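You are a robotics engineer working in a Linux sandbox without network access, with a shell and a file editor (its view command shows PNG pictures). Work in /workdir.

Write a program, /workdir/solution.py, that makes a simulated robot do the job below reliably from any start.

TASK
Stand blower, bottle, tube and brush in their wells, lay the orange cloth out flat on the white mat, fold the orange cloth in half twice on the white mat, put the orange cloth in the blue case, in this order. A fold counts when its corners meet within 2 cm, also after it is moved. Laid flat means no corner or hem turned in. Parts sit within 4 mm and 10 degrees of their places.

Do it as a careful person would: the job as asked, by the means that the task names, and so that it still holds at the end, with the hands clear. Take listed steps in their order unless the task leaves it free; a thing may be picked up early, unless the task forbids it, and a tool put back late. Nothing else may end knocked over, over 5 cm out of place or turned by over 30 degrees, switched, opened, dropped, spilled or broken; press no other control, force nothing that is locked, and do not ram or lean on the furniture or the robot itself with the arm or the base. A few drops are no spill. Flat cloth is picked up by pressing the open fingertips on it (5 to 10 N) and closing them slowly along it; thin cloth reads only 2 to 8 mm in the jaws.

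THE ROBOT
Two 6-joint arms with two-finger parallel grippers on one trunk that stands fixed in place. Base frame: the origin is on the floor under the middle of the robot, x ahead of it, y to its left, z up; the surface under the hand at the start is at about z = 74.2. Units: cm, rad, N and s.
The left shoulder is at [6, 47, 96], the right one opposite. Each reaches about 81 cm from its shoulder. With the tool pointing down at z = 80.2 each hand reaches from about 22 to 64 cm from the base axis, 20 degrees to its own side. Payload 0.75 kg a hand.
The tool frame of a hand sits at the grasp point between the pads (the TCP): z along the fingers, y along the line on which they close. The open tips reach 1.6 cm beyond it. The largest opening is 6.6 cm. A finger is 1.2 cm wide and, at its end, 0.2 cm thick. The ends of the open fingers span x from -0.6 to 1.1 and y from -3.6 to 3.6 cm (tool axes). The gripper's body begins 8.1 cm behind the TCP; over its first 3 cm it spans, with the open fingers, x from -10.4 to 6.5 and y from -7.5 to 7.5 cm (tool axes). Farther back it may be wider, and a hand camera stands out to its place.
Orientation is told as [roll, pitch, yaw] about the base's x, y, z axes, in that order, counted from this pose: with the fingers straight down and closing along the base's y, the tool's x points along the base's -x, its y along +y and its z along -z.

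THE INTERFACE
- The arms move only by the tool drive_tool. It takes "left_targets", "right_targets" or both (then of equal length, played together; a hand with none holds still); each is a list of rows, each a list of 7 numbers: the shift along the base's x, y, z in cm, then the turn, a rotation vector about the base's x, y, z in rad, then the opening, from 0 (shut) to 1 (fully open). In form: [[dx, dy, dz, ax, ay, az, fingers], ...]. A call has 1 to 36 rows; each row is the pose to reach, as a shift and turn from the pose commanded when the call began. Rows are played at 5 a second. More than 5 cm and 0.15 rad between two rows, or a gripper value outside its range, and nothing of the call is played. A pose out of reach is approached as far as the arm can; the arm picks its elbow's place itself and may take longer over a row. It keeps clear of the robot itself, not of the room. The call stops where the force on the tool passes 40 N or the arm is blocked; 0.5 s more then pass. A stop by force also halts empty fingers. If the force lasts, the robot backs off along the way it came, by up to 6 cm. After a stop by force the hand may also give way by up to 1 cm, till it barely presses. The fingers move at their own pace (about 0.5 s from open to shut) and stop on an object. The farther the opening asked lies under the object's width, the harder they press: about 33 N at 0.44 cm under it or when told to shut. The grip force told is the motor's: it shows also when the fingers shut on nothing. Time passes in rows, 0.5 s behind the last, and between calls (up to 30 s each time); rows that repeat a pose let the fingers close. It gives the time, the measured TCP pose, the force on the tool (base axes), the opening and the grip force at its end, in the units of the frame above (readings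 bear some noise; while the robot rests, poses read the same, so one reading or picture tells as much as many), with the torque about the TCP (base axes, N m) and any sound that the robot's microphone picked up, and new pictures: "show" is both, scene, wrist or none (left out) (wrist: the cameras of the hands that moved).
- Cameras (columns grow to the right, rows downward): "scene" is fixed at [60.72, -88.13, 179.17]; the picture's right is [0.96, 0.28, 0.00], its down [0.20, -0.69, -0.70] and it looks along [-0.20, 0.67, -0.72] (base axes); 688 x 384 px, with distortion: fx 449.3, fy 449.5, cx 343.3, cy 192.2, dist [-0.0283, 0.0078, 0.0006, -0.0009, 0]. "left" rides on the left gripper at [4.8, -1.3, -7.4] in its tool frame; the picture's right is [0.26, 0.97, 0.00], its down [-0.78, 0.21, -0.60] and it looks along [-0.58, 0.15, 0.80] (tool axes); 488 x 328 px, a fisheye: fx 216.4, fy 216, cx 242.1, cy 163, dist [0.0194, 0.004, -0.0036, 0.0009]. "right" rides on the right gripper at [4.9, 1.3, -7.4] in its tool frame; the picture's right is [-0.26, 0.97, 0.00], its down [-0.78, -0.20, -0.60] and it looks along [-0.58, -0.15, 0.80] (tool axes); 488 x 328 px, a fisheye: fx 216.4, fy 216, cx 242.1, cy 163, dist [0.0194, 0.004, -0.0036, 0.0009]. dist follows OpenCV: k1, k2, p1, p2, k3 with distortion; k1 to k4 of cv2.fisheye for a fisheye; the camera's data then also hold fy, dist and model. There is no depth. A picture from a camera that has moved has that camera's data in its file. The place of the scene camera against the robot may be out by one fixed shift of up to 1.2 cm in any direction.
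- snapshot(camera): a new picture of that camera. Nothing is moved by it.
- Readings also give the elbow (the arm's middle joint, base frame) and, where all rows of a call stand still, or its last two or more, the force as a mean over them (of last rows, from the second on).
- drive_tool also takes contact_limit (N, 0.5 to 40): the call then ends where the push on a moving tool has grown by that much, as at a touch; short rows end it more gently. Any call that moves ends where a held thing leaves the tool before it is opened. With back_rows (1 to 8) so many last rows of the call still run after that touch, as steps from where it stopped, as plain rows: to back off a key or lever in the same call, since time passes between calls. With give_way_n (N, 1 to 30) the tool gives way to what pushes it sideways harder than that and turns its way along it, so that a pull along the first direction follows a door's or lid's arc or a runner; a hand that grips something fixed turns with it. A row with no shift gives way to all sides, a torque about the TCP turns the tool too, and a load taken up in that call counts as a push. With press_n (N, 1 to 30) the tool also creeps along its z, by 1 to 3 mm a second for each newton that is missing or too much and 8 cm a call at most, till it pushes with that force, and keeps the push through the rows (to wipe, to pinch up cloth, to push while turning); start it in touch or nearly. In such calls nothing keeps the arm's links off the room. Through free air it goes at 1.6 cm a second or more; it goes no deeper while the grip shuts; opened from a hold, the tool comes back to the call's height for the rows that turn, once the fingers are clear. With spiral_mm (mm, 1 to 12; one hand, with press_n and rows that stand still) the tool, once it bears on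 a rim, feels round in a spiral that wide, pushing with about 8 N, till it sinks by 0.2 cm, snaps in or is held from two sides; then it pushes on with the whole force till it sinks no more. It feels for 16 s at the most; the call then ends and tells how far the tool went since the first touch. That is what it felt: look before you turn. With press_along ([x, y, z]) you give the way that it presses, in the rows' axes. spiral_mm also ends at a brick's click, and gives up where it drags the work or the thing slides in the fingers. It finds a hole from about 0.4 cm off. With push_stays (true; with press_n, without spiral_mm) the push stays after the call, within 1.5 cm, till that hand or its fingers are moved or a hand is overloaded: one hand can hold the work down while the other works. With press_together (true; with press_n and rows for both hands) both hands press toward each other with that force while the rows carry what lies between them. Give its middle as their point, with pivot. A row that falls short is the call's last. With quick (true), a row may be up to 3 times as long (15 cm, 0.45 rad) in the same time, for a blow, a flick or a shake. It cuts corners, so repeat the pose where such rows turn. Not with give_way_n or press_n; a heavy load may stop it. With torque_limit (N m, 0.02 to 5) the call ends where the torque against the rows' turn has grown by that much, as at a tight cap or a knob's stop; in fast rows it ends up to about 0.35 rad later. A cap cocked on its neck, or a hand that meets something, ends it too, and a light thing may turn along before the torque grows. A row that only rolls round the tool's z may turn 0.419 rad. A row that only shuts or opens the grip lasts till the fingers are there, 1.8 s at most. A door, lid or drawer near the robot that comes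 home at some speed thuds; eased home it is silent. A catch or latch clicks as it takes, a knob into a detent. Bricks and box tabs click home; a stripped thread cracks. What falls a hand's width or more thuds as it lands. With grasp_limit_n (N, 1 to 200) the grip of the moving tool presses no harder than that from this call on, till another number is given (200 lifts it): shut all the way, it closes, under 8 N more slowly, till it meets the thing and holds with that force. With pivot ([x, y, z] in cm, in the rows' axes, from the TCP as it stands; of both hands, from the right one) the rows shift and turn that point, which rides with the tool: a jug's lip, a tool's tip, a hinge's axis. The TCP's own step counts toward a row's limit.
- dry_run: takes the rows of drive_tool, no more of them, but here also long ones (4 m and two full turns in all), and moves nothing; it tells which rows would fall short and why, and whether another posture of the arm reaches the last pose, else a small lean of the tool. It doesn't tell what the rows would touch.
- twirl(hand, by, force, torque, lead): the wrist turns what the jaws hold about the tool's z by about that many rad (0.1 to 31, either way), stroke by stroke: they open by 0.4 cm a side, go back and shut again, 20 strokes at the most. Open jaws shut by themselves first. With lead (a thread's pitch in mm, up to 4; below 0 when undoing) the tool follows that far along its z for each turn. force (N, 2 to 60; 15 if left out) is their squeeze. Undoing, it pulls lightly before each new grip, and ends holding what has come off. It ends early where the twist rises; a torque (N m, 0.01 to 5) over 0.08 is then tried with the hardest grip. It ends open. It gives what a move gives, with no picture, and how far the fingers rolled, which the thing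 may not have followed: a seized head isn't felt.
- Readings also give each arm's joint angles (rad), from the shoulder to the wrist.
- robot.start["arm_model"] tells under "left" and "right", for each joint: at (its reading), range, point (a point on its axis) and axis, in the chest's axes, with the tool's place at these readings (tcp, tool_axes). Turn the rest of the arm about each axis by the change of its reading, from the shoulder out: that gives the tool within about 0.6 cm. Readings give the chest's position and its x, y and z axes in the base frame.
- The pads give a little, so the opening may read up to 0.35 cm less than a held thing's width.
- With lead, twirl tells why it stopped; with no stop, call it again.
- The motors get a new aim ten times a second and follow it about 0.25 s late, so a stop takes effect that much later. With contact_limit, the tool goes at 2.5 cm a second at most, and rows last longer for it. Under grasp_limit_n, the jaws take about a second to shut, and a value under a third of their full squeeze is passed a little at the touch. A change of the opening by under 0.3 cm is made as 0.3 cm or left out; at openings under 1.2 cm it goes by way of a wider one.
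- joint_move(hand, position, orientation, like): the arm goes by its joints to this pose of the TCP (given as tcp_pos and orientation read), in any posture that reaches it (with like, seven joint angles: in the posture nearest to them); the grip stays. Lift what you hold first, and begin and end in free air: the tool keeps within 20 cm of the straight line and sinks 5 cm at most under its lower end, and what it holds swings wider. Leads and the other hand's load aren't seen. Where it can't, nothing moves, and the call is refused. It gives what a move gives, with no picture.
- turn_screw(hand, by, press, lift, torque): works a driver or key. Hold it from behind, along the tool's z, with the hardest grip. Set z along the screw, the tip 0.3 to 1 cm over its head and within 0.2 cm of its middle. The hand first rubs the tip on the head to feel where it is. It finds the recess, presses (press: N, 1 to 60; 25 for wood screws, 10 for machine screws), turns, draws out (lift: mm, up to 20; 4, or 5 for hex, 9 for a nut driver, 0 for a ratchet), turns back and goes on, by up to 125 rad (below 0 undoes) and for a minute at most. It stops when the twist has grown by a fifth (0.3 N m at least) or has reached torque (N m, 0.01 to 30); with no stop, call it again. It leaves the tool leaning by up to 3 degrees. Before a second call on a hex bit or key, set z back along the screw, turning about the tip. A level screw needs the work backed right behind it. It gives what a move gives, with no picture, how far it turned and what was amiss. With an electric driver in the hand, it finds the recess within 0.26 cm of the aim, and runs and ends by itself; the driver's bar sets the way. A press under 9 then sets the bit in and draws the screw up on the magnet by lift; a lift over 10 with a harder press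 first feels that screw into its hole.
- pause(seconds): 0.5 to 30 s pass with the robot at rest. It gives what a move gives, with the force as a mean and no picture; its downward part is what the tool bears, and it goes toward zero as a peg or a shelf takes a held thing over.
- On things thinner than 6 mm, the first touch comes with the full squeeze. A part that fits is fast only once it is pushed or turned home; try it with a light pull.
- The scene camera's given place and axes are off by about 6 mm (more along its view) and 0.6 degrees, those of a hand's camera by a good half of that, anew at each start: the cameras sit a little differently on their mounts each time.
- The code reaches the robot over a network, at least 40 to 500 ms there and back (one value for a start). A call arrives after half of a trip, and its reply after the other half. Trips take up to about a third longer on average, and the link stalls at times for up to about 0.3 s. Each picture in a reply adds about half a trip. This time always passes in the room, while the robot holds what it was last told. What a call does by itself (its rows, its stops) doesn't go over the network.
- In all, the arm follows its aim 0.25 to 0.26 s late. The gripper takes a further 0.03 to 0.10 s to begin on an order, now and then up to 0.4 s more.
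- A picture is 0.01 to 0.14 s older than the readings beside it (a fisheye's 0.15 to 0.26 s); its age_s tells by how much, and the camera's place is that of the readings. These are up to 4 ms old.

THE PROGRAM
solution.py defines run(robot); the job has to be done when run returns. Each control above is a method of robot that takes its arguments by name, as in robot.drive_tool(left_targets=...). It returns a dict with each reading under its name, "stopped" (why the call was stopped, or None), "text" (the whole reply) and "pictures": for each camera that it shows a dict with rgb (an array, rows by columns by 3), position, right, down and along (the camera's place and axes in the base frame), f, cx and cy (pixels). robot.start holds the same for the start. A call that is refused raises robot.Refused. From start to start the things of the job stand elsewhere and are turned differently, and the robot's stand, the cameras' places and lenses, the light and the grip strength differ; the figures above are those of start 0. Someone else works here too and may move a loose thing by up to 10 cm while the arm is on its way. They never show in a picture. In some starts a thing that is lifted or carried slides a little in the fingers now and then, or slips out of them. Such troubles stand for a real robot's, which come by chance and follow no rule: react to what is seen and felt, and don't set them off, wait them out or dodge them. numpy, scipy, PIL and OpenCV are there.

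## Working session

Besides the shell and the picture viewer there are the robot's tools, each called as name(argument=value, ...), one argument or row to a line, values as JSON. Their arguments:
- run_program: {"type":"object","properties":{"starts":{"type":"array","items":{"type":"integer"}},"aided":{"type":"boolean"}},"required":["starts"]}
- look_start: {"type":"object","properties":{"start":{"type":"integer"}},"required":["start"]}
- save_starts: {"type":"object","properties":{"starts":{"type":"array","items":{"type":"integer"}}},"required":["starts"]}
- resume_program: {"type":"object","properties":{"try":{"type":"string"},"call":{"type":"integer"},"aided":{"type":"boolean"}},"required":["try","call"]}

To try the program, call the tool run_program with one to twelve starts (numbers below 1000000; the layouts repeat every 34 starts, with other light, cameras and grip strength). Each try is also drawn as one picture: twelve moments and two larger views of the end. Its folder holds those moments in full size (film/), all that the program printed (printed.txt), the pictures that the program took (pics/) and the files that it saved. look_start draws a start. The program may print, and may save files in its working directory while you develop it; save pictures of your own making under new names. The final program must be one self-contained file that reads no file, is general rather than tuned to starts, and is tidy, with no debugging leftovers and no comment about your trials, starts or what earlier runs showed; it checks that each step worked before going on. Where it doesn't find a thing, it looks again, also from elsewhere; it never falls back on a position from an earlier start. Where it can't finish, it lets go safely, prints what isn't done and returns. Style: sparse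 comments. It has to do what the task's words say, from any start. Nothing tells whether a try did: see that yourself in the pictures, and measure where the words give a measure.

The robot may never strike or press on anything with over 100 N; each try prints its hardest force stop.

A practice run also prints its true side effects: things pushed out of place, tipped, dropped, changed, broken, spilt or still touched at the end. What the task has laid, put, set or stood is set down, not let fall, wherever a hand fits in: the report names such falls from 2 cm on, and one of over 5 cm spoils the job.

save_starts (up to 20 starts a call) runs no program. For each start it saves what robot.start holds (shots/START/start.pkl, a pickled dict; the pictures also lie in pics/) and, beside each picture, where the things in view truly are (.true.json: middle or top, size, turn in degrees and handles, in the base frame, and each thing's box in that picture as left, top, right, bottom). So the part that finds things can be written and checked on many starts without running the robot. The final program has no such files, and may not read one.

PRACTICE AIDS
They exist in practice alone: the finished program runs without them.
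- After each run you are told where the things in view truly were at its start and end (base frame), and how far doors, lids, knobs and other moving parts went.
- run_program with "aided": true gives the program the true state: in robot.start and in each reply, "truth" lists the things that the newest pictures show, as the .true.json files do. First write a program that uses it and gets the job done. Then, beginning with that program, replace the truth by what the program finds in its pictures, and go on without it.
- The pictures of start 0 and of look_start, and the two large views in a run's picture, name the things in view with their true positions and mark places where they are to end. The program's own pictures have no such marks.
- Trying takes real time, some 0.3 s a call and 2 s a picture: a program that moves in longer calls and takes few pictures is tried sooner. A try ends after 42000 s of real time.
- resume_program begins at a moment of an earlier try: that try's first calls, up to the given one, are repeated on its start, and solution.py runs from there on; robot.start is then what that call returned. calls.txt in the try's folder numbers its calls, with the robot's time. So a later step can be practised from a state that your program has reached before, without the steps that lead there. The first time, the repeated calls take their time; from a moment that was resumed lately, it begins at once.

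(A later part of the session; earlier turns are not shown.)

View /workdir/v/a.png

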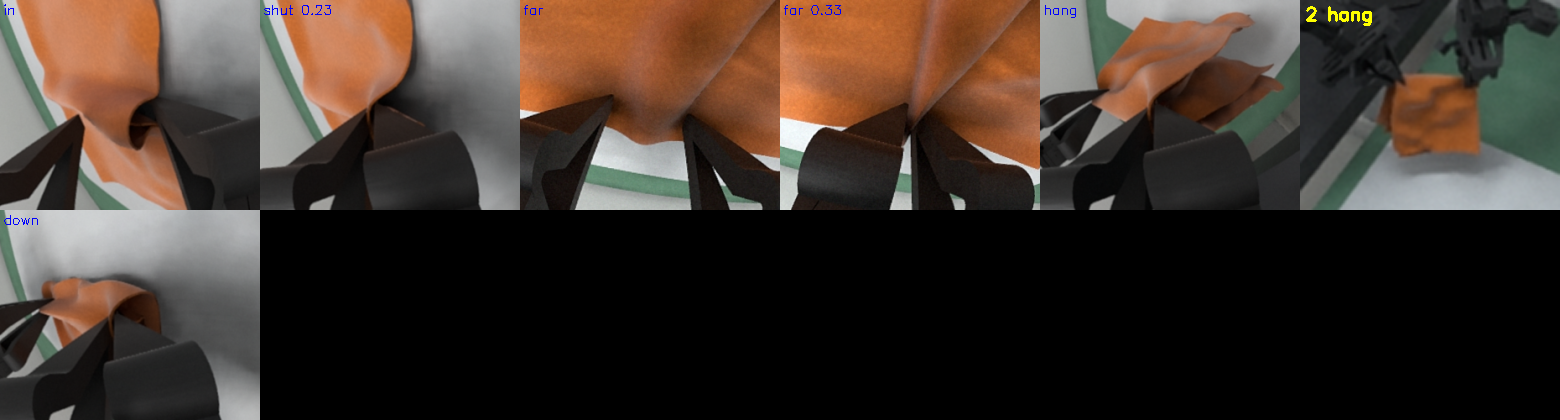

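```bash
cd /workdir && cat > t.py <<'EOF'
from lib import *
c=restore(Job,None,'runs/029_start3/packed'); H=np.pi/2; A,B=c.arms; u=heading(0)
for hx,y in ((31,4.5),(33,4.5),(36,4.5),(31,7.5)):
  print('hem',hx,y)
  for tilt in (.3,.45,.6,.7):
    out=[]
    for roll in (0,np.pi):
        R=attitude(0,tilt,roll); pb=(np.array([hx+1.8,y,MAT_Z+.6])-R@TIP,R)
        gs=[]
        for flip in (0,np.pi):
            pa=A.hand(np.array([hx+13.2,y,MAT_Z+.8]),H+flip); gs.append(round(hands_gap(pa,pb),1) if A.reaches(pa) else None)
        out.append((round(c.room(pb),1),round(B.reach(pb),1),B.reaches(pb),gs))
    print('  ',tilt,out,pa[1][:,2])
EOF
python3 t.py | sed 's/np.float64//g'
```

```text
hem 31 4.5
   0.3 [((4.8), (55.9), True, [(-0.3), (-3.0)]), ((1.2), (55.9), True, [(1.3), (-2.4)])] [ 0.  0. -1.]
   0.45 [((3.3), (54.8), True, [(1.6), (-2.6)]), ((-0.7), (54.8), True, [(3.0), (-0.8)])] [ 0.  0. -1.]
   0.6 [((2.0), (54.0), True, [(3.6), (-0.9)]), ((-1.7), (54.0), True, [(4.7), (0.9)])] [ 0.  0. -1.]
   0.7 [((0.8), (53.6), True, [(4.9), (0.4)]), ((-2.1), (53.6), True, [(5.7), (2.0)])] [ 0.  0. -1.]
hem 33 4.5
   0.3 [((6.4), (56.7), True, [(-0.3), (-2.5)]), ((2.6), (56.7), True, [(0.9), (-2.9)])] [ 0.04 -0.04 -1.  ]
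   0.45 [((4.5), (55.5), True, [(1.5), (-2.4)]), ((1.3), (55.5), True, [(2.6), (-1.3)])] [ 0.04 -0.04 -1.  ]
   0.6 [((2.4), (54.6), True, [(3.4), (-1.0)]), ((-0.1), (54.6), True, [(4.3), (0.4)])] [ 0.04 -0.04 -1.  ]
   0.7 [((0.8), (54.2), True, [(4.6), (0.1)]), ((-2.0), (54.2), True, [(5.4), (1.5)])] [ 0.04 -0.04 -1.  ]
hem 36 4.5
   0.3 [((6.4), (58.0), True, [(-0.2), (-2.5)]), ((5.1), (58.0), True, [(0.4), (-3.4)])] [ 0.11 -0.1  -0.99]
   0.45 [((4.9), (56.7), True, [(1.3), (-1.6)]), ((2.6), (56.7), True, [(2.0), (-2.1)])] [ 0.11 -0.1  -0.99]
   0.6 [((3.4), (55.7), True, [(3.1), (-0.9)]), ((1.1), (55.7), True, [(3.7), (-0.5)])] [ 0.11 -0.1  -0.99]
   0.7 [((2.3), (55.1), True, [(4.2), (-0.0)]), ((0.3), (55.1), True, [(4.7), (0.6)])] [ 0.11 -0.1  -0.99]
hem 31 7.5
   0.3 [((4.8), (58.6), False, [(-0.3), (-3.0)]), ((1.2), (58.6), False, [(1.3), (-2.4)])] [ 0.  0. -1.]
   0.45 [((3.3), (57.6), True, [(1.6), (-2.6)]), ((-0.7), (57.6), True, [(3.0), (-0.8)])] [ 0.  0. -1.]
   0.6 [((2.0), (56.9), True, [(3.6), (-0.9)]), ((-1.7), (56.9), True, [(4.7), (0.9)])] [ 0.  0. -1.]
   0.7 [((0.8), (56.5), True, [(4.9), (0.4)]), ((-2.1), (56.5), True, [(5.7), (2.0)])] [ 0.  0. -1.]
```

```bash
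cd /workdir && python3 - <<'EOF'
p='src/g_fold.py'; s=open(p).read()
a=s.index("    def hem_line"); b=s.index("    def first_fold")
s=s[:a]+s[b:]
s=s.replace('''        first, end = (self.left.tip + self.right.tip) / 2, self.mat.point(self.hem_line() + 12.6, -3.5)
''','''        first = (self.left.tip + self.right.tip) / 2
        end = self.mat.point(*np.clip(self.mat.local(HANDY), (-4.6, -3.3), (10, 3.3)))
''')
s=s.replace('''class Folder(''','''HANDY = np.array([44.0, 4.5])  # a place within easy reach of both hands


class Folder(''')
a=s.index("    def second_fold"); b=s.index("    def in_case")
s=s[:a]+'''    def raise_ridge(self, point, along):
        """Fingers that close only part of the way push both layers up into a ridge that stays; gives how far it has shifted."""
        grip = Grip(point, bearing(along), 6.5)
        arm = next((arm for arm in self.arms if self.can_take(arm, grip)), None)
        if not arm:
            raise OutOfReach("the cloth's middle is out of reach")
        self.touch_down({arm: grip}, 9)
        o0 = truth(self, "cloth") and cc(self)  #D
        self.bear_down({arm: [(np.zeros(3), width / FULL_OPEN) for width in (5.7, 5.0, 4.2, 3.5, 2.7, 2.7)]}, 9, grasp_limit_n=200)
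        shift = (arm.tip - grip.point) @ along * along
        self.go(arm, (arm.pose[0] + 7 * UP, arm.pose[1]), step=1.5)
        log(" ridge", arm.name, shift, o0 is not None and (cc(self) - o0) @ along)  #D
        return shift

    def second_fold(self, outline):
        """The hands take the ends of a ridge by its flanks, the right one leaning in over the hems."""
        near_right, far_right, far_left, near_left = outline.quad()
        near, far = (near_left + near_right) / 2, (far_left + far_right) / 2
        along = unit(near_left + far_left - near_right - far_right)
        inward, closing = np.cross(along, UP), bearing(along)
        shift = self.raise_ridge(near + 5.5 * inward, along)
        points = {self.left: far - 1.8 * inward + 0.6 * shift, self.right: near + V.get("hem", 2.2) * inward + shift}
        leans = {self.right: 0.6 * inward}
        self.move({arm: [arm.hand(point + 10 * UP, closing, leans.get(arm, np.zeros(3)))] for arm, point in points.items()},
                  dict.fromkeys(points, 4.6 / FULL_OPEN), step=3)
        for height in (3, 1.4, 0.7):
            self.trace({arm: [(point + height * UP, closing)] for arm, point in points.items()}, step=1.0, leans=leans)
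        wide(self, "open", self.right); o0 = truth(self, "cloth") and cc(self)  #D
        self.fingers(dict.fromkeys(points, 0.0), rows=5, grasp_limit_n=200)
        self.call("pause", seconds=0.5)
        log(" shut", [(a.opening, a.tip - p) for a, p in points.items()], o0 is not None and (cc(self) - o0) @ along); wide(self, "shut", self.right)  #D
        turned = self.mat.yaw + 0.6
        way = heading(turned - np.pi / 2)
        end = self.mat.point(*np.clip(self.mat.local(HANDY), (-0.5, -4), (6, 4)))
        offsets = {arm: 0.98 * rot(UP * (turned - bearing(inward))) @ (point - points[self.left]) for arm, point in points.items()}
        self.cloth_at = end - 5 * way + offsets[self.right] / 2
        self.draw({arm: [(point + 16 * UP, closing)] for arm, point in points.items()}, step=1.5, leans=leans)
        leans = {self.right: 0.6 * heading(turned)}

        def lay(*places, **options):
            self.draw({arm: [(end - back * way + z * UP + offset, turned + np.pi / 2) for back, z in places]
                       for arm, offset in offsets.items()}, step=1.5, leans=leans, **options)

        lay((19, 17), rest=4)
        rel(self, "hang"); snap(self, "hang", self.right)  #D
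        lay((17.5, 14), (13.5, 11), (4, 4), (0, 1.1))
        rel(self, "down"); wide(self, "down", self.right)  #D
        self.release(dict.fromkeys(points, 4 * way), leans)

'''+s[b:]
open(p,'w').write(s)
EOF
echo "V={}" >> dev.py
cat > e41.py <<'EOF'
def run(robot):
    e=Exp(robot,'/workdir/runs/029_start3/packed'); V.update(popq()); log('SEEN 0 VARIANT',V)
    def body(c):
        c.cloth_at=c.mat.point(2,0); c.first_fold(c.see_cloth()); ol=c.see_cloth(32); rel(c,'half')
        c.second_fold(ol); rel(c,'free'); o=seen(c,27); SNAPS.append(draw_note(NOTES[-1],0,210,14,o)); sheet(SNAPS,'sheet.png',6)
    record(e.c,robot,body)
EOF
echo '[{}]' > queue.json; ./build.sh e41.py
```

```text
(no output)
```

resume_program(
  try="045_start3",
  call=388,
  aided=true,
)

```text
start 3: the program ran to its end; ended at 767 s after 45 calls; force stops 0; side effects: none; picture: runs/070_start3/film.png
truly, at the start (base frame, cm): black air blower middle [65.7, 27.0, 79.4], turned -166.0 degrees; white spray bottle middle [56.9, 35.1, 79.1], turned 154.0 degrees; yellow swab tube middle [44.6, 55.5, 78.2], turned 93.0 degrees; red keyboard brush middle [54.5, 29.1, 78.6], turned -87.0 degrees; orange cloth middle [31.4, 35.8, 75.7], its own corners [[27.6, 35.3, 74.1], [34.2, 29.2, 74.1], [34.2, 30.2, 76.7], [34.9, 48.3, 74.2]], 24% lying open; white mat top [43.5, 6.0, 74.2], turned -90.0 degrees; blue case top [37.0, -27.5, 74.4], turned -90.0 degrees; blue case middle [40.2, -27.5, 75.5], turned -90.0 degrees
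truly, at the end (base frame, cm): black air blower middle [51.3, -19.9, 79.8], turned 75.0 degrees; white spray bottle middle [51.5, -26.3, 79.5], turned 95.0 degrees; yellow swab tube middle [51.3, -31.6, 78.6], turned 29.0 degrees; red keyboard brush middle [51.4, -36.6, 79.0], turned -137.0 degrees; orange cloth middle [37.4, 4.1, 74.7], its own corners [[28.1, 8.3, 74.6], [27.5, 5.1, 74.3], [27.3, 3.3, 74.7], [28.3, 6.4, 74.6]], 30% lying open; white mat top [43.5, 6.0, 74.2], turned -90.0 degrees; blue case top [36.8, -27.9, 74.4], turned -90.0 degrees; blue case middle [40.0, -27.9, 75.5], turned -90.0 degrees
```

```bash
cd /workdir && python3 many.py 1
```

```text
runs/070_start3
SEEN 0 VARIANT {}
SEEN 0 666.5 area 852 True (1.0, 75.1) 0:0.92*3 1:0.66*0 2:0.78*1 3:0.62*2
SEEN 1 700.2 area 433 True (0.5, 75.7) 0:0.68*0 1:0.78 2:0.85 3:0.71*1
half mid [30.92  4.18] 0:(0.5 -15.1 0.1) 1:(-0.1 14.7 0.1) 2:(-0.6 15.0 0.5) 3:(0.3 -14.5 0.1) pairs [29.81  0.71 29.52  0.63 30.12 29.2 ] [] top 75.7
 ridge left [ 0.   -0.17 -0.  ] [ 2.11 -2.19 -2.19  2.41]
 shut [(0.3, ([ 0.07, -0.05,  0.7 ])), (0.42, ([0.12, 0.  , 0.83]))] [-0.12 -0.7  -1.   -0.02]
hang mid [23.42 13.23] 0:(1.3 -0.2 3.4) 1:(-0.1 -0.3 5.0) 2:(-1.7 0.7 5.2) 3:(0.6 -0.3 5.1) pairs [2.13 1.9  2.51 1.84 3.61 0.71] [(0.3, 32.6), (0.42, 10.9)] top 93.8
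down mid [27.62  7.91] 0:(0.5 1.2 0.3) 1:(-0.3 -0.2 0.1) 2:(-0.7 -0.5 0.5) 3:(0.6 -0.7 0.2) pairs [1.62 0.64 1.35 1.91 2.09 1.03] [(0.3, 32.8), (0.4, 33.0)] top 78.2
free mid [27.69  5.83] 0:(0.3 2.5 0.4) 1:(-0.3 -0.7 0.1) 2:(-0.5 -2.5 0.5) 3:(0.5 0.6 0.4) pairs [3.27 1.85 3.26 1.91 5.06 1.56] [] top 76.4
SEEN 2 766.5 area 234 True (0.3, 76.4) 0:0.03*2 1:0.70 2:0.79 3:0.18 4:0.00*0
   sides [14.54 14.42 16.92 16.28] [0.4  0.36 0.71 2.6 ] 1.42 pairs [3.27 1.85 3.26 1.91 5.06 1.56] own [[28.1, 8.3, 74.6], [27.5, 5.1, 74.3], [27.3, 3.3, 74.7], [28.3, 6
```

View /workdir/v/a.png

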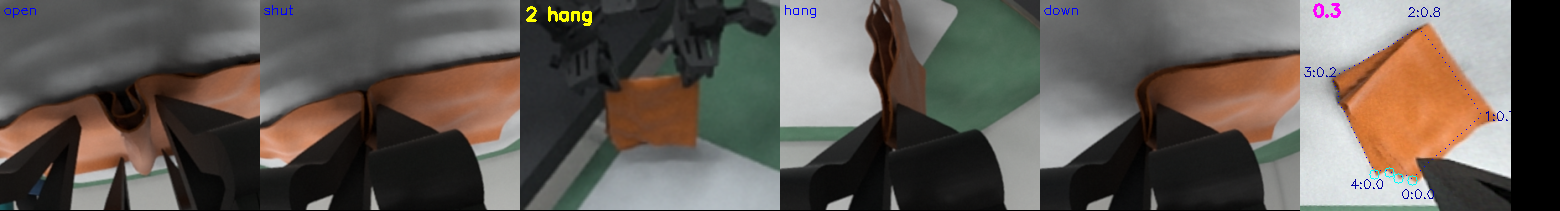

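```bash
cd /workdir && python3 - <<'EOF'
p='src/g_fold.py'; s=open(p).read()
s=s.replace('''        lay((17.5, 14), (13.5, 11), (4, 4), (0, 1.1))
''','''        lay((17.5, 14), (13.5, 11), (4, 4))
        leans = {self.left: -0.4 * way, self.right: leans[self.right] - 0.3 * way}
        lay((0, 1.6))
''')
s=s.replace("        self.release(dict.fromkeys(points, 4 * way), leans)","        self.release(dict.fromkeys(points, 3 * UP + 2 * way), leans)")
s=s.replace('''        near_right, far_right, far_left, near_left = outline.quad()
        inward = unit(near_left + far_left - near_right - far_right)
''','''        near_right, far_right, far_left, near_left = outline.quad(self.mat.yaw + SLANT)
        inward = unit(near_left + far_left - near_right - far_right)
''')
s=s.replace("self.mat.yaw + 0.6","self.mat.yaw + SLANT").replace('''both hands

''','''both hands
SLANT = 0.6  # the second fold is laid down turned by this much, which suits the reach of both

''',1)
open(p,'w').write(s)
p='src/e_outline.py'; s=open(p).read()
s=s.replace("def quad(self):","def quad(self, yaw=0.0):").replace("key=lambda corner: bearing(corner - middle)","key=lambda corner: wrap(bearing(corner - middle) - yaw)")
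open(p,'w').write(s)
EOF
cat > e41.py <<'EOF'
def run(robot):
    e=Exp(robot,'/workdir/runs/029_start3/packed'); V.update(popq()); log('SEEN 0 VARIANT',V)
    def show(c):
        o=seen(c,27); SNAPS.append(draw_note(NOTES[-1],0,210,14,o)); sheet(SNAPS,'sheet.png',6); return o
    def body(c):
        c.cloth_at=c.mat.point(2,0); c.first_fold(c.see_cloth()); ol=c.see_cloth(32); rel(c,'half')
        c.second_fold(ol); rel(c,'free'); o=show(c); c.stow(o); rel(c,'stowed'); show(c)
    record(e.c,robot,body)
EOF
echo '[{}]' > queue.json; ./build.sh e41.py
```

```text
(no output)
```

resume_program(
  try="045_start3",
  call=388,
  aided=true,
)

```text
start 3: the program ran to its end; ended at 797 s after 68 calls; force stops 0; side effects: none; picture: runs/071_start3/film.png
truly, at the start (base frame, cm): black air blower middle [65.7, 27.0, 79.4], turned -166.0 degrees; white spray bottle middle [56.9, 35.1, 79.1], turned 154.0 degrees; yellow swab tube middle [44.6, 55.5, 78.2], turned 93.0 degrees; red keyboard brush middle [54.5, 29.1, 78.6], turned -87.0 degrees; orange cloth middle [31.4, 35.8, 75.7], its own corners [[27.6, 35.3, 74.1], [34.2, 29.2, 74.1], [34.2, 30.2, 76.7], [34.9, 48.3, 74.2]], 24% lying open; white mat top [43.5, 6.0, 74.2], turned -90.0 degrees; blue case top [37.0, -27.5, 74.4], turned -90.0 degrees; blue case middle [40.2, -27.5, 75.5], turned -90.0 degrees
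truly, at the end (base frame, cm): black air blower middle [51.3, -19.9, 79.8], turned 75.0 degrees; white spray bottle middle [51.5, -26.3, 79.5], turned 95.0 degrees; yellow swab tube middle [51.3, -31.6, 78.6], turned 29.0 degrees; red keyboard brush middle [51.4, -36.6, 79.0], turned -137.0 degrees; orange cloth middle [36.6, -28.3, 75.3], its own corners [[30.2, -21.5, 74.7], [29.2, -21.9, 74.5], [28.6, -21.7, 75.1], [30.4, -21.9, 74.5]], 25% lying open; white mat top [43.5, 6.0, 74.2], turned -90.0 degrees; blue case top [36.8, -27.9, 74.4], turned -90.0 degrees; blue case middle [40.0, -27.9, 75.5], turned -90.0 degrees
```

```bash
cd /workdir && python3 many.py 1
```

```text
runs/071_start3
SEEN 0 VARIANT {}
SEEN 0 666.5 area 853 True (1.0, 75.1) 0:0.92*3 1:0.76*0 2:0.80*1 3:0.75*2
SEEN 1 698.2 area 431 True (0.5, 75.8) 0:0.62*0 1:0.75 2:0.83 3:0.82*2
half mid [30.92  4.28] 0:(0.4 -15.1 0.1) 1:(0.1 14.7 0.1) 2:(-0.5 15.0 0.4) 3:(0.1 -14.5 0.1) pairs [29.8   0.73 29.51  0.67 30.11 29.2 ] [] top 75.8
 ridge left [ 0.   -0.13 -0.  ] [ 2.3 -2.  -2.1  2.2]
 shut [(0.33, ([-0.14,  0.12,  0.25])), (0.38, ([0.14, 0.25, 0.78]))] [ 0.2 -0.2 -0.4  1. ]
hang mid [24.37 13.53] 0:(1.5 -0.3 3.9) 1:(0.0 -0.2 5.0) 2:(-1.8 0.9 5.1) 3:(0.2 -0.5 5.8) pairs [1.86 2.11 2.54 2.31 3.71 0.88] [(0.33, 24.4), (0.38, 33.3)] top 94.3
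down mid [28.34  7.73] 0:(0.3 1.2 0.2) 1:(-0.3 0.4 0.2) 2:(-1.1 0.4 1.3) 3:(0.9 -2.1 1.1) pairs [1.   1.36 3.21 3.47 1.95 2.92] [(0.33, 23.8), (0.38, 33.2)] top 78.8
free mid [28.24  7.78] 0:(0.4 1.3 0.1) 1:(-0.2 0.5 0.1) 2:(-1.0 0.4 1.2) 3:(1.0 -2.1 1.0) pairs [1.   1.36 3.21 3.57 1.99 3.  ] [] top 76.7
SEEN 2 755.7 area 214 True (0.27, 76.7) 0:0.74 1:0.79 2:0.33 3:0.84*1
   sides [14.76 14.42 14.68 14.95] [0.65 0.32 0.89 0.28] 0.24 pairs [1.   1.36 3.21 3.57 1.99 3.  ] own [[28.7, 9.0, 74.3], [28.1, 8.2, 74.3], [27.3, 8.1, 75.4], [29.3, 5
  pinch mid [29.04  8.48] 0:(0.6 1.3 0.1) 1:(-0.1 0.5 0.1) 2:(-0.8 -0.1 0.7) 3:(0.5 -1.6 0.3) pairs [1.06 1.1  2.02 2.91 2.07 2.19] [(0.4, 33.7)] top 77.7
  case off [-0.25 -0.18 -0.05]
  over mid [ 29.57 -20.09] 0:(0.5 0.1 0.4) 1:(-0.5 -0.1 0.3) 2:(-1.0 0.4 1.0) 3:(0.9 -0.4 0.3) pairs [1.05 0.99 2.14 0.65 1.63 1.41] [(0.4, 33.1)] top 83.2
stowed mid [ 29.49 -21.69] 0:(0.6 0.2 0.5) 1:(-0.4 -0.1 0.3) 2:(-1.0 0.1 0.9) 3:(0.8 -0.1 0.3) pairs [1.1  0.87 1.91 0.49 1.66 1.2 ] [] top 78.4
SEEN 3 797.2 area 223 True (0.25, 78.4) 0:0.75 1:0.60 2:0.44 3:0.84*1
   sides [15.2  15.1  16.13 13.66] [0.28 0.63 0.81 0.05] 0.98 pairs [1.1  0.87 1.91 0.49 1.66 1.2 ] own [[30.2, -21.5, 74.7], [29.2, -21.9, 74.5], [28.6, -21.7, 75.1], [3
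```

View /workdir/v/a.png

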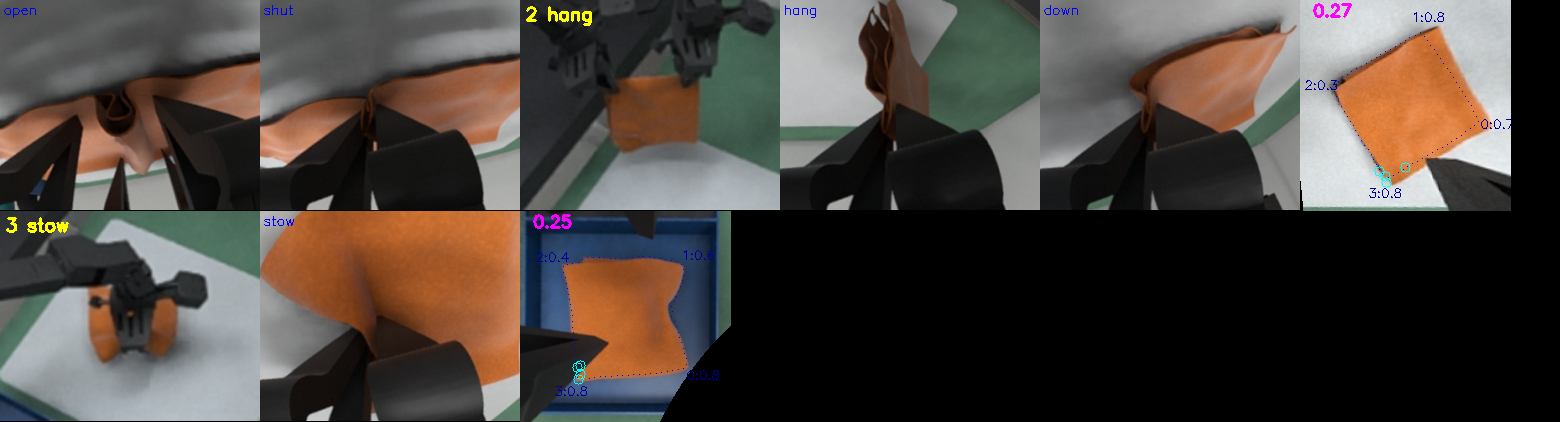

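```bash
cd /workdir && python3 - <<'EOF'
p='src/g_fold.py'; s=open(p).read()
s=s.replace("lay((19, 17), rest=4)","lay((22, 17), rest=4)").replace("lay((17.5, 14), (13.5, 11), (4, 4))","lay((20.5, 14), (16, 11), (8, 5), (3, 3.5))")
s=s.replace('V.get("hem", 2.2)','2.8')
s=s.replace('''        self.draw(past_wall((0, 8.5), (5, 8), (11, 5.5)), step=1.2)
''','''        self.draw(past_wall((-5, 7.5)), step=1.2); rel(self, "  dragged")  #D
        self.draw(past_wall((0, 8.5), (5, 8), (11, 5.5)), step=1.2)
''')
open(p,'w').write(s)
p='src/f_cloth.py'; s=open(p).read()
a=s.index("    def smooth"); b=s.index("    def pair_score")
s=s[:a]+'''    def stroke_start(self, arm, corner, outward, inward):
        """Where the shut fingers can come down to stroke along a hem and off its corner, or None."""
        for inset, roll in itertools.product((1.6, 2.6, 3.6), (0, np.pi, np.pi / 2, -np.pi / 2)):
            start, end = (Grip(corner + inset * inward - back * outward, bearing(arm.side * outward) + roll, 0.0) for back in (5.0, -0.5))
            if self.can_take(arm, start) and self.can_take(arm, end):
                return start
        return None

    def smooth(self, outline):
        """Both hands stroke outwards along the near and the far hem, which takes the creases out of the corners."""
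        near_right, far_right, far_left, near_left = corners = outline.quad()
        for ends in ((far_left, far_right), (near_left, near_right)):
            across, inward = unit(ends[0] - ends[1]), unit(corners.mean(0) - np.mean(ends, 0))
            grips = {arm: self.stroke_start(arm, end, arm.side * across, inward) for arm, end in zip(self.arms, ends)}
            log("  stroke", [g and (g.point, g.closing) for g in grips.values()])  #D
            if all(grips.values()):
                self.touch_down(grips, 2)
                self.bear_down({arm: [(way * arm.side * across, 0.0) for way in np.linspace(0.55, 5.5, 10)] for arm in grips}, 2)
                self.move({arm: [(arm.pose[0] + 6 * UP, arm.pose[1])] for arm in grips}, step=1.5)

'''+s[b:]
open(p,'w').write(s)
EOF
./build.sh full.py; cat > t.py <<'EOF'
from lib import *
c=restore(Job,None,'runs/029_start3/packed'); u,v=heading(0),heading(np.pi/2)
for m in ((38.5,1),(38.5,11),(43.5,6),(43.5,1),(48.5,1),(53.5,1)):
    c.mat=Mat(np.array(m),0.); c.place_case(Case(m[0]-6.5,m[1]-33.5,0.))
    for x in (-17,-13,13,17):
        out=[]
        for a in c.arms:
            g=c.stroke_start(a,c.mat.point(x,15*a.side),a.side*v,-np.sign(x)*u); out.append(g and (c.mat.local(g.point)[0].round(1),round(g.closing,1),round(np.arccos(-g.pose[1][2,2]),2)))
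        print(m,x,out)
EOF
python3 t.py | sed 's/np.float64//g'
```

```text
(38.5, 1) -17 [None, None]
(38.5, 1) -13 [((-11.4), (1.6), (0.0)), ((-11.4), (1.6), (0.0))]
(38.5, 1) 13 [((11.4), (1.6), (0.0)), ((11.4), (1.6), (0.07))]
(38.5, 1) 17 [((15.4), (1.6), (0.12)), ((15.4), (1.6), (0.22))]
(38.5, 11) -17 [None, None]
(38.5, 11) -13 [((-11.4), (1.6), (0.0)), ((-11.4), (1.6), (0.0))]
(38.5, 11) 13 [((11.4), (1.6), (0.0)), ((10.4), (1.6), (0.39))]
(38.5, 11) 17 [((15.4), (1.6), (0.0)), None]
(43.5, 6) -17 [((-15.4), (1.6), (0.0)), ((-15.4), (1.6), (0.0))]
(43.5, 6) -13 [((-11.4), (1.6), (0.0)), ((-11.4), (1.6), (0.0))]
(43.5, 6) 13 [((11.4), (1.6), (0.03)), ((10.4), (1.6), (0.39))]
(43.5, 6) 17 [((15.4), (1.6), (0.19)), None]
(43.5, 1) -17 [((-15.4), (1.6), (0.0)), ((-15.4), (1.6), (0.0))]
(43.5, 1) -13 [((-11.4), (1.6), (0.0)), ((-11.4), (1.6), (0.0))]
(43.5, 1) 13 [((11.4), (1.6), (0.16)), ((11.4), (1.6), (0.26))]
(43.5, 1) 17 [((15.4), (1.6), (0.33)), ((15.4), (3.1), (0.43))]
(48.5, 1) -17 [((-15.4), (1.6), (0.0)), ((-15.4), (1.6), (0.0))]
(48.5, 1) -13 [((-11.4), (1.6), (0.0)), ((-11.4), (1.6), (0.0))]
(48.5, 1) 13 [((11.4), (1.6), (0.37)), ((9.4), (1.6), (0.39))]
(48.5, 1) 17 [((15.4), (1.6), (0.57)), None]
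(53.5, 1) -17 [((-15.4), (1.6), (0.0)), ((-15.4), (1.6), (0.0))]
(53.5, 1) -13 [((-11.4), (1.6), (0.0)), ((-11.4), (1.6), (0.0))]
(53.5, 1) 13 [((11.4), (1.6), (0.64)), None]
(53.5, 1) 17 [None, None]
```

```bash
cd /workdir && python3 - <<'EOF'
p='src/f_cloth.py'; s=open(p).read()
s=s.replace('''        for inset, roll in itertools.product((1.6, 2.6, 3.6), (0, np.pi, np.pi / 2, -np.pi / 2)):
            start, end = (Grip(corner + inset * inward - back * outward, bearing(arm.side * outward) + roll, 0.0) for back in (5.0, -0.5))
''','''        for inset, roll, lean in itertools.product((1.6, 2.6, 3.6), (0, np.pi), (0, 0.2, 0.4)):
            start, end = (Grip(corner + inset * inward - back * outward, bearing(arm.side * outward) + roll, 0.0, lean=lean * outward)
                          for back in (5.0, -0.5))
''')
open(p,'w').write(s)
EOF
./build.sh full.py; python3 t.py | sed 's/np.float64//g' | grep -c None;  python3 t.py | sed 's/np.float64//g' | grep None
```

```text
5
(38.5, 1) -17 [None, None]
(38.5, 11) -17 [None, None]
(48.5, 1) 17 [((15.4), (1.6), (0.57)), None]
(53.5, 1) 13 [((11.4), (1.6), (0.64)), None]
(53.5, 1) 17 [None, None]
```

run_program(
  starts=[35,43,36,39,40,41,38,53,45,52,65,42],
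  aided=true,
)

```text
start 35: the program ran to its end; ended at 1209 s after 625 calls; force stops 1, the hardest at 56 N; side effects: none; picture: runs/072_start35/film.png
truly, at the start (base frame, cm): black air blower middle [44.8, 33.2, 79.4], turned -48.0 degrees; white spray bottle middle [61.9, 18.7, 79.1], turned 99.0 degrees; yellow swab tube middle [59.5, 29.5, 78.2], turned -56.0 degrees; red keyboard brush middle [47.5, 23.5, 78.6], turned -104.0 degrees; orange cloth middle [27.5, 35.3, 76.0], its own corners [[22.1, 35.2, 74.1], [24.6, 24.2, 75.1], [25.7, 30.3, 82.1], [35.4, 47.2, 74.1]], 26% lying open; white mat top [38.5, 1.0, 74.2], turned -90.0 degrees; blue case top [32.0, -32.5, 74.4], turned -90.0 degrees; blue case middle [35.3, -32.5, 75.5], turned -90.0 degrees
truly, at the end (base frame, cm): black air blower middle [46.6, -24.4, 79.8], turned -122.0 degrees; white spray bottle middle [46.6, -30.6, 79.5], turned 27.0 degrees; yellow swab tube middle [46.7, -36.2, 78.6], turned -110.0 degrees; red keyboard brush middle [46.7, -41.1, 79.0], turned -122.0 degrees; orange cloth middle [30.2, 2.3, 75.6], its own corners [[31.2, -3.4, 75.1], [24.4, -6.2, 74.3], [26.3, 1.7, 74.7], [33.5, 3.9, 75.2]], 19% lying open; white mat top [38.5, 1.0, 74.2], turned -90.0 degrees; blue case top [32.0, -32.5, 74.4], turned -90.0 degrees; blue case middle [35.3, -32.5, 75.5], turned -90.0 degrees
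CHECKPOINT packed t 416.0
FAILED the cloth does not come right

start 43: the program ran to its end; ended at 1123 s after 539 calls; force stops 0; side effects: none; picture: runs/072_start43/film.png
truly, at the start (base frame, cm): black air blower middle [73.4, 34.9, 79.4], turned -119.0 degrees; white spray bottle middle [65.8, 33.4, 79.1], turned -158.0 degrees; yellow swab tube middle [54.4, 34.3, 78.2], turned 53.0 degrees; red keyboard brush middle [60.9, 26.7, 78.6], turned -108.0 degrees; orange cloth middle [39.5, 37.3, 75.9], its own corners [[36.7, 34.4, 74.1], [45.0, 31.1, 74.1], [37.3, 32.0, 74.7], [36.1, 50.3, 74.2]], 21% lying open; white mat top [53.5, 1.0, 74.2], turned -90.0 degrees; blue case top [47.0, -32.5, 74.4], turned -90.0 degrees
truly, at the end (base frame, cm): black air blower middle [61.7, -24.4, 79.8], turned 168.0 degrees; white spray bottle middle [61.6, -30.7, 79.5], turned 178.0 degrees; yellow swab tube middle [61.6, -36.2, 78.6], turned 7.0 degrees; red keyboard brush middle [61.5, -41.2, 79.0], turned -124.0 degrees; orange cloth middle [50.1, 1.1, 74.4], its own corners [[63.7, -14.6, 74.7], [63.2, 14.1, 75.8], [37.9, 16.9, 74.6], [35.3, -11.5, 74.3]], 96% lying open; white mat top [53.5, 1.0, 74.2], turned -90.0 degrees; blue case top [46.9, -32.5, 74.4], turned -90.0 degrees; blue case middle [50.2, -32.5, 75.5], turned -90.0 degrees
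CHECKPOINT packed t 552.7
FAILED the cloth does not come right

start 36: the program ran to its end; ended at 1257 s after 606 calls; force stops 0; side effects: none; picture: runs/072_start36/film.png
truly, at the start (base frame, cm): black air blower middle [49.0, 38.4, 79.4], turned 19.0 degrees; white spray bottle middle [58.1, 30.5, 79.1], turned -9.0 degrees; yellow swab tube middle [67.8, 41.5, 78.2], turned 89.0 degrees; red keyboard brush middle [53.5, 25.6, 78.6], turned -78.0 degrees; orange cloth middle [36.6, 37.8, 76.1], its own corners [[31.3, 38.4, 74.1], [38.5, 34.3, 74.1], [30.5, 37.4, 77.1], [36.3, 51.3, 74.2]], 24% lying open; white mat top [48.5, 1.0, 74.2], turned -90.0 degrees; blue case top [42.0, -32.5, 74.4], turned -90.0 degrees; blue case middle [45.2, -32.5, 75.5], turned -90.0 degrees
truly, at the end (base frame, cm): black air blower middle [56.7, -24.4, 79.8], turned -101.0 degrees; white spray bottle middle [56.7, -30.6, 79.5], turned -85.0 degrees; yellow swab tube middle [56.6, -36.3, 78.6], turned 49.0 degrees; red keyboard brush middle [56.7, -41.2, 79.0], turned -97.0 degrees; orange cloth middle [45.8, -1.0, 74.5], its own corners [[32.1, 14.5, 74.3], [32.0, -14.5, 74.3], [58.0, -15.8, 74.3], [61.1, 12.4, 74.3]], 93% lying open; white mat top [48.5, 1.0, 74.2], turned -90.0 degrees; blue case top [42.0, -32.5, 74.4], turned -90.0 degrees; blue case middle [45.2, -32.5, 75.5], turned -90.0 degrees
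CHECKPOINT packed t 464.0
FAILED the cloth does not come right

start 39: the program ran to its end; ended at 1499 s after 616 calls; force stops 0; side effects: none; picture: runs/072_start39/film.png
truly, at the start (base frame, cm): black air blower middle [55.2, 43.6, 79.4], turned 135.0 degrees; white spray bottle middle [69.9, 26.8, 79.1], turned -60.0 degrees; yellow swab tube middle [57.9, 32.6, 78.2], turned -130.0 degrees; red keyboard brush middle [50.6, 28.3, 78.6], turned -66.0 degrees; orange cloth middle [39.5, 38.6, 76.0], its own corners [[35.8, 38.1, 74.1], [41.4, 30.2, 74.1], [33.8, 33.8, 79.6], [42.9, 54.0, 74.3]], 21% lying open; white mat top [48.5, 1.0, 74.2], turned -90.0 degrees; blue case top [42.0, -32.5, 74.4], turned -90.0 degrees
truly, at the end (base frame, cm): black air blower middle [56.6, -24.5, 79.8], turned 42.0 degrees; white spray bottle middle [56.5, -30.9, 79.5], turned -146.0 degrees; yellow swab tube middle [56.6, -36.2, 78.6], turned -173.0 degrees; red keyboard brush middle [56.7, -41.2, 79.0], turned -68.0 degrees; orange cloth middle [48.0, 2.1, 74.6], its own corners [[35.3, -14.1, 74.3], [58.1, -10.7, 74.5], [58.0, 13.5, 74.3], [35.8, 9.8, 74.3]], 81% lying open; white mat top [48.5, 1.0, 74.2], turned -90.0 degrees; blue case top [42.0, -32.5, 74.4], turned -90.0 degrees; blue case middle [45.3, -32.5, 75.5], turned -90.0 degrees
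CHECKPOINT packed t 595.3
FAILED the cloth does not come right

start 40: the program ran to its end; ended at 1410 s after 617 calls; force stops 0; side effects: none; picture: runs/072_start40/film.png
truly, at the start (base frame, cm): black air blower middle [63.5, 34.0, 79.4], turned -30.0 degrees; white spray bottle middle [49.1, 32.0, 79.1], turned -36.0 degrees; yellow swab tube middle [64.6, 25.9, 78.2], turned -49.0 degrees; red keyboard brush middle [57.1, 25.7, 78.6], turned -119.0 degrees; orange cloth middle [35.4, 34.2, 76.2], its own corners [[31.5, 34.1, 74.1], [36.0, 26.4, 74.1], [29.7, 33.0, 76.8], [44.0, 45.1, 74.1]], 21% lying open; white mat top [48.5, 1.0, 74.2], turned -90.0 degrees; blue case top [42.0, -32.5, 74.4], turned -90.0 degrees; blue case middle [45.2, -32.5, 75.5], turned -90.0 degrees
truly, at the end (base frame, cm): black air blower middle [56.7, -24.4, 79.8], turned -86.0 degrees; white spray bottle middle [56.6, -30.6, 79.5], turned -88.0 degrees; yellow swab tube middle [56.7, -36.1, 78.6], turned -15.0 degrees; red keyboard brush middle [56.7, -41.1, 79.0], turned -143.0 degrees; orange cloth middle [41.7, 5.6, 74.8], its own corners [[32.5, 8.1, 74.3], [32.3, 8.6, 74.3], [32.2, 9.0, 74.5], [34.5, 4.9, 75.7]], 27% lying open; white mat top [48.5, 1.0, 74.2], turned -90.0 degrees; blue case top [42.0, -32.5, 74.4], turned -90.0 degrees; blue case middle [45.3, -32.5, 75.5], turned -90.0 degrees
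CHECKPOINT packed t 548.1
FAILED the cloth does not come right

start 41: the program ran to its end; ended at 954 s after 496 calls; force stops 0; side effects: none; picture: runs/072_start41/film.png
truly, at the start (base frame, cm): black air blower middle [64.9, 31.4, 79.4], turned 55.0 degrees; white spray bottle middle [53.2, 41.0, 79.1], turned -81.0 degrees; yellow swab tube middle [52.5, 34.7, 78.2], turned 155.0 degrees; red keyboard brush middle [63.9, 23.5, 78.6], turned -105.0 degrees; orange cloth middle [36.8, 34.0, 76.3], its own corners [[33.2, 31.9, 74.1], [42.0, 28.0, 74.1], [33.8, 29.3, 75.8], [34.7, 47.9, 74.1]], 20% lying open; white mat top [48.5, 1.0, 74.2], turned -90.0 degrees; blue case top [42.0, -32.5, 74.4], turned -90.0 degrees
truly, at the end (base frame, cm): black air blower middle [56.3, -24.6, 79.8], turned 1.0 degrees; white spray bottle middle [56.5, -31.0, 79.5], turned -93.0 degrees; yellow swab tube middle [56.4, -36.5, 78.6], turned 110.0 degrees; red keyboard brush middle [56.3, -41.4, 79.0], turned -120.0 degrees; orange cloth middle [40.8, -32.8, 75.0], its own corners [[33.7, -25.4, 74.5], [33.4, -26.3, 74.6], [33.3, -27.2, 76.0], [33.3, -27.7, 74.5]], 26% lying open; white mat top [48.5, 1.0, 74.2], turned -90.0 degrees; blue case top [41.8, -32.7, 74.4], turned -90.0 degrees; blue case middle [45.0, -32.7, 75.5], turned -90.0 degrees
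CHECKPOINT packed t 456.0

start 38: the program ran to its end; ended at 1372 s after 663 calls; force stops 0; side effects: none; picture: runs/072_start38/film.png
truly, at the start (base frame, cm): black air blower middle [58.8, 35.6, 79.4], turned 15.0 degrees; white spray bottle middle [49.9, 33.5, 79.1], turned 9.0 degrees; yellow swab tube middle [44.8, 40.1, 78.2], turned -30.0 degrees; red keyboard brush middle [44.7, 31.4, 78.6], turned -119.0 degrees; orange cloth middle [32.2, 38.5, 76.4], its own corners [[27.3, 38.0, 74.1], [32.6, 30.0, 74.1], [26.3, 38.6, 79.2], [36.7, 52.0, 74.1]], 22% lying open; white mat top [43.5, 6.0, 74.2], turned -90.0 degrees; blue case top [37.0, -27.5, 74.4], turned -90.0 degrees; blue case middle [40.2, -27.5, 75.5], turned -90.0 degrees
truly, at the end (base frame, cm): black air blower middle [51.8, -19.4, 79.8], turned -50.0 degrees; white spray bottle middle [51.5, -25.7, 79.5], turned -62.0 degrees; yellow swab tube middle [51.7, -31.1, 78.6], turned -71.0 degrees; red keyboard brush middle [51.5, -36.2, 79.0], turned -158.0 degrees; orange cloth middle [46.9, 5.8, 74.6], its own corners [[31.8, -8.2, 74.4], [34.8, 21.1, 74.3], [57.0, 18.9, 74.3], [55.9, -2.9, 74.9]], 85% lying open; white mat top [43.5, 6.0, 74.2], turned -90.0 degrees; blue case top [37.0, -27.5, 74.4], turned -90.0 degrees; blue case middle [40.3, -27.5, 75.5], turned -90.0 degrees; silver upright middle [33.5, -75.0, 77.0], turned -90.0 degrees
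CHECKPOINT packed t 579.1
FAILED the cloth does not come right

start 53: the program ran to its end; ended at 1150 s after 576 calls; force stops 0; side effects: none; picture: runs/072_start53/film.png
truly, at the start (base frame, cm): black air blower middle [51.4, 39.2, 79.4], turned -174.0 degrees; white spray bottle middle [42.4, 44.8, 79.1], turned 87.0 degrees; yellow swab tube middle [43.1, 33.6, 78.2], turned -69.0 degrees; red keyboard brush middle [61.8, 29.6, 78.6], turned -78.0 degrees; orange cloth middle [31.5, 41.8, 76.1], its own corners [[27.1, 40.1, 74.1], [35.8, 37.2, 74.1], [32.4, 35.3, 82.7], [29.8, 56.0, 74.3]], 22% lying open; white mat top [43.5, 6.0, 74.2], turned -90.0 degrees; blue case top [37.0, -27.5, 74.4], turned -90.0 degrees; blue case middle [40.3, -27.5, 75.5], turned -90.0 degrees
truly, at the end (base frame, cm): black air blower middle [51.7, -19.5, 79.8], turned 102.0 degrees; white spray bottle middle [51.6, -25.8, 79.5], turned 16.0 degrees; yellow swab tube middle [51.6, -31.2, 78.6], turned -114.0 degrees; red keyboard brush middle [51.6, -36.3, 79.0], turned -107.0 degrees; orange cloth middle [42.5, 5.9, 74.5], its own corners [[57.6, 19.8, 74.4], [33.7, 21.1, 74.3], [31.9, -8.4, 74.3], [53.4, -7.1, 74.3]], 87% lying open; white mat top [43.5, 6.0, 74.2], turned -90.0 degrees; blue case top [37.0, -27.5, 74.4], turned -90.0 degrees; blue case middle [40.2, -27.5, 75.5], turned -90.0 degrees; silver upright middle [33.5, -75.0, 77.0], turned -90.0 degrees
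CHECKPOINT packed t 428.8
FAILED the cloth does not come right

start 45: the program ran to its end; ended at 643 s after 363 calls; force stops 0; side effects: ck cloth is still touched; picture: runs/072_start45/film.png
truly, at the start (base frame, cm): black air blower middle [50.8, 37.4, 79.4], turned 82.0 degrees; white spray bottle middle [41.2, 37.7, 79.1], turned -117.0 degrees; yellow swab tube middle [63.8, 16.2, 78.2], turned 152.0 degrees; red keyboard brush middle [37.5, 31.1, 78.6], turned -117.0 degrees; orange cloth middle [25.6, 38.3, 76.0], its own corners [[20.0, 36.7, 74.2], [24.9, 27.9, 74.1], [21.6, 40.1, 76.6], [26.2, 51.6, 74.1]], 22% lying open; white mat top [38.5, 6.0, 74.2], turned -90.0 degrees; blue case top [32.0, -27.5, 74.4], turned -90.0 degrees; blue case middle [35.2, -27.5, 75.5], turned -90.0 degrees
truly, at the end (base frame, cm): black air blower middle [46.6, -19.5, 79.8], turned 3.0 degrees; white spray bottle middle [46.5, -25.6, 79.5], turned -21.0 degrees; yellow swab tube middle [46.6, -31.2, 78.6], turned 81.0 degrees; red keyboard brush middle [46.7, -36.1, 79.0], turned -141.0 degrees; orange cloth middle [32.7, 5.4, 74.8], its own corners [[34.7, 20.7, 74.3], [34.3, 20.4, 74.5], [34.2, 4.4, 74.3], [31.2, -0.6, 74.3]], 38% lying open; white mat top [38.5, 6.0, 74.2], turned -90.0 degrees; blue case top [32.0, -27.5, 74.4], turned -90.0 degrees; blue case middle [35.2, -27.5, 75.5], turned -90.0 degrees; silver upright middle [28.5, -75.0, 77.0], turned -90.0 degrees
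CHECKPOINT packed t 576.4
FAILED the left hand cannot reach [34. -7. 89.]
FAILED OutOfReach('the left hand cannot reach [34. -7. 89.]')

start 52: the program ran to its end; ended at 1291 s after 655 calls; force stops 0; side effects: none; picture: runs/072_start52/film.png
truly, at the start (base frame, cm): black air blower middle [43.0, 38.0, 79.4], turned 105.0 degrees; white spray bottle middle [55.1, 36.9, 79.1], turned 38.0 degrees; yellow swab tube middle [45.3, 46.8, 78.2], turned 92.0 degrees; red keyboard brush middle [37.6, 35.6, 78.6], turned -68.0 degrees; orange cloth middle [25.6, 47.8, 76.0], its own corners [[22.5, 44.9, 74.1], [29.2, 38.8, 74.1], [20.9, 43.3, 77.3], [30.2, 59.5, 74.1]], 21% lying open; white mat top [38.5, 11.0, 74.2], turned -90.0 degrees; blue case top [32.0, -22.5, 74.4], turned -90.0 degrees; blue case middle [35.3, -22.5, 75.5], turned -90.0 degrees
truly, at the end (base frame, cm): black air blower middle [46.4, -14.7, 79.8], turned 39.0 degrees; white spray bottle middle [46.5, -20.8, 79.5], turned -26.0 degrees; yellow swab tube middle [46.5, -26.2, 78.6], turned 27.0 degrees; red keyboard brush middle [46.7, -31.1, 79.0], turned -93.0 degrees; orange cloth middle [42.4, 12.9, 74.5], its own corners [[29.7, -3.7, 74.3], [51.5, 3.9, 74.4], [53.7, 29.1, 74.5], [26.9, 24.5, 74.3]], 91% lying open; white mat top [38.5, 11.0, 74.2], turned -90.0 degrees; blue case top [32.0, -22.5, 74.4], turned -90.0 degrees; blue case middle [35.3, -22.5, 75.5], turned -90.0 degrees; silver upright middle [28.5, -70.0, 77.0], turned -90.0 degrees; black cross rail middle [41.0, -70.0, 79.1], turned 0.0 degrees
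CHECKPOINT packed t 434.8
FAILED the cloth does not come right

start 65: the program ran to its end; ended at 1007 s after 557 calls; force stops 0; side effects: none; picture: runs/072_start65/film.png
truly, at the start (base frame, cm): black air blower middle [50.7, 31.8, 79.4], turned 7.0 degrees; white spray bottle middle [54.6, 53.8, 79.1], turned -2.0 degrees; yellow swab tube middle [59.8, 26.1, 78.2], turned 82.0 degrees; red keyboard brush middle [71.0, 20.2, 78.6], turned -90.0 degrees; orange cloth middle [35.1, 38.5, 76.4], its own corners [[30.7, 36.7, 74.1], [35.1, 29.3, 74.1], [28.9, 36.7, 77.5], [41.9, 48.0, 74.2]], 19% lying open; white mat top [48.5, 1.0, 74.2], turned -90.0 degrees; blue case top [42.0, -32.5, 74.4], turned -90.0 degrees; blue case middle [45.2, -32.5, 75.5], turned -90.0 degrees
truly, at the end (base frame, cm): black air blower middle [56.6, -24.2, 79.8], turned -70.0 degrees; white spray bottle middle [56.6, -30.5, 79.5], turned -152.0 degrees; yellow swab tube middle [56.7, -36.0, 78.6], turned 46.0 degrees; red keyboard brush middle [56.6, -40.9, 79.0], turned -118.0 degrees; orange cloth middle [41.8, -31.9, 74.9], its own corners [[33.9, -26.1, 74.5], [33.9, -27.5, 75.8], [34.2, -25.6, 75.0], [34.2, -26.0, 74.7]], 26% lying open; white mat top [48.5, 1.0, 74.2], turned -90.0 degrees; blue case top [42.0, -32.4, 74.4], turned -90.0 degrees; blue case middle [45.3, -32.3, 75.5], turned -90.0 degrees
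CHECKPOINT packed t 410.0

start 42: the program ran to its end; ended at 1471 s after 659 calls; force stops 0; side effects: none; picture: runs/072_start42/film.png
truly, at the start (base frame, cm): black air blower middle [67.6, 28.7, 79.4], turned 131.0 degrees; white spray bottle middle [64.6, 47.8, 79.1], turned -101.0 degrees; yellow swab tube middle [46.2, 27.8, 78.2], turned -69.0 degrees; red keyboard brush middle [51.1, 28.2, 78.6], turned -107.0 degrees; orange cloth middle [33.9, 39.8, 76.3], its own corners [[30.4, 37.3, 74.1], [38.2, 29.8, 74.1], [37.1, 31.6, 80.7], [34.5, 53.1, 74.3]], 24% lying open; white mat top [48.5, 1.0, 74.2], turned -90.0 degrees; blue case top [42.0, -32.5, 74.4], turned -90.0 degrees; blue case middle [45.2, -32.5, 75.5], turned -90.0 degrees
truly, at the end (base frame, cm): black air blower middle [56.7, -24.5, 79.8], turned 64.0 degrees; white spray bottle middle [56.7, -30.8, 79.5], turned -165.0 degrees; yellow swab tube middle [56.6, -36.1, 78.6], turned -110.0 degrees; red keyboard brush middle [56.6, -41.1, 79.0], turned -124.0 degrees; orange cloth middle [45.8, -0.2, 74.5], its own corners [[59.8, 14.7, 74.9], [30.6, 13.0, 74.9], [33.1, -10.1, 75.0], [59.1, -13.6, 75.1]], 93% lying open; white mat top [48.5, 1.0, 74.2], turned -90.0 degrees; blue case top [42.0, -32.5, 74.4], turned -90.0 degrees; blue case middle [45.3, -32.5, 75.5], turned -90.0 degrees
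CHECKPOINT packed t 592.3
FAILED the cloth does not come right
```

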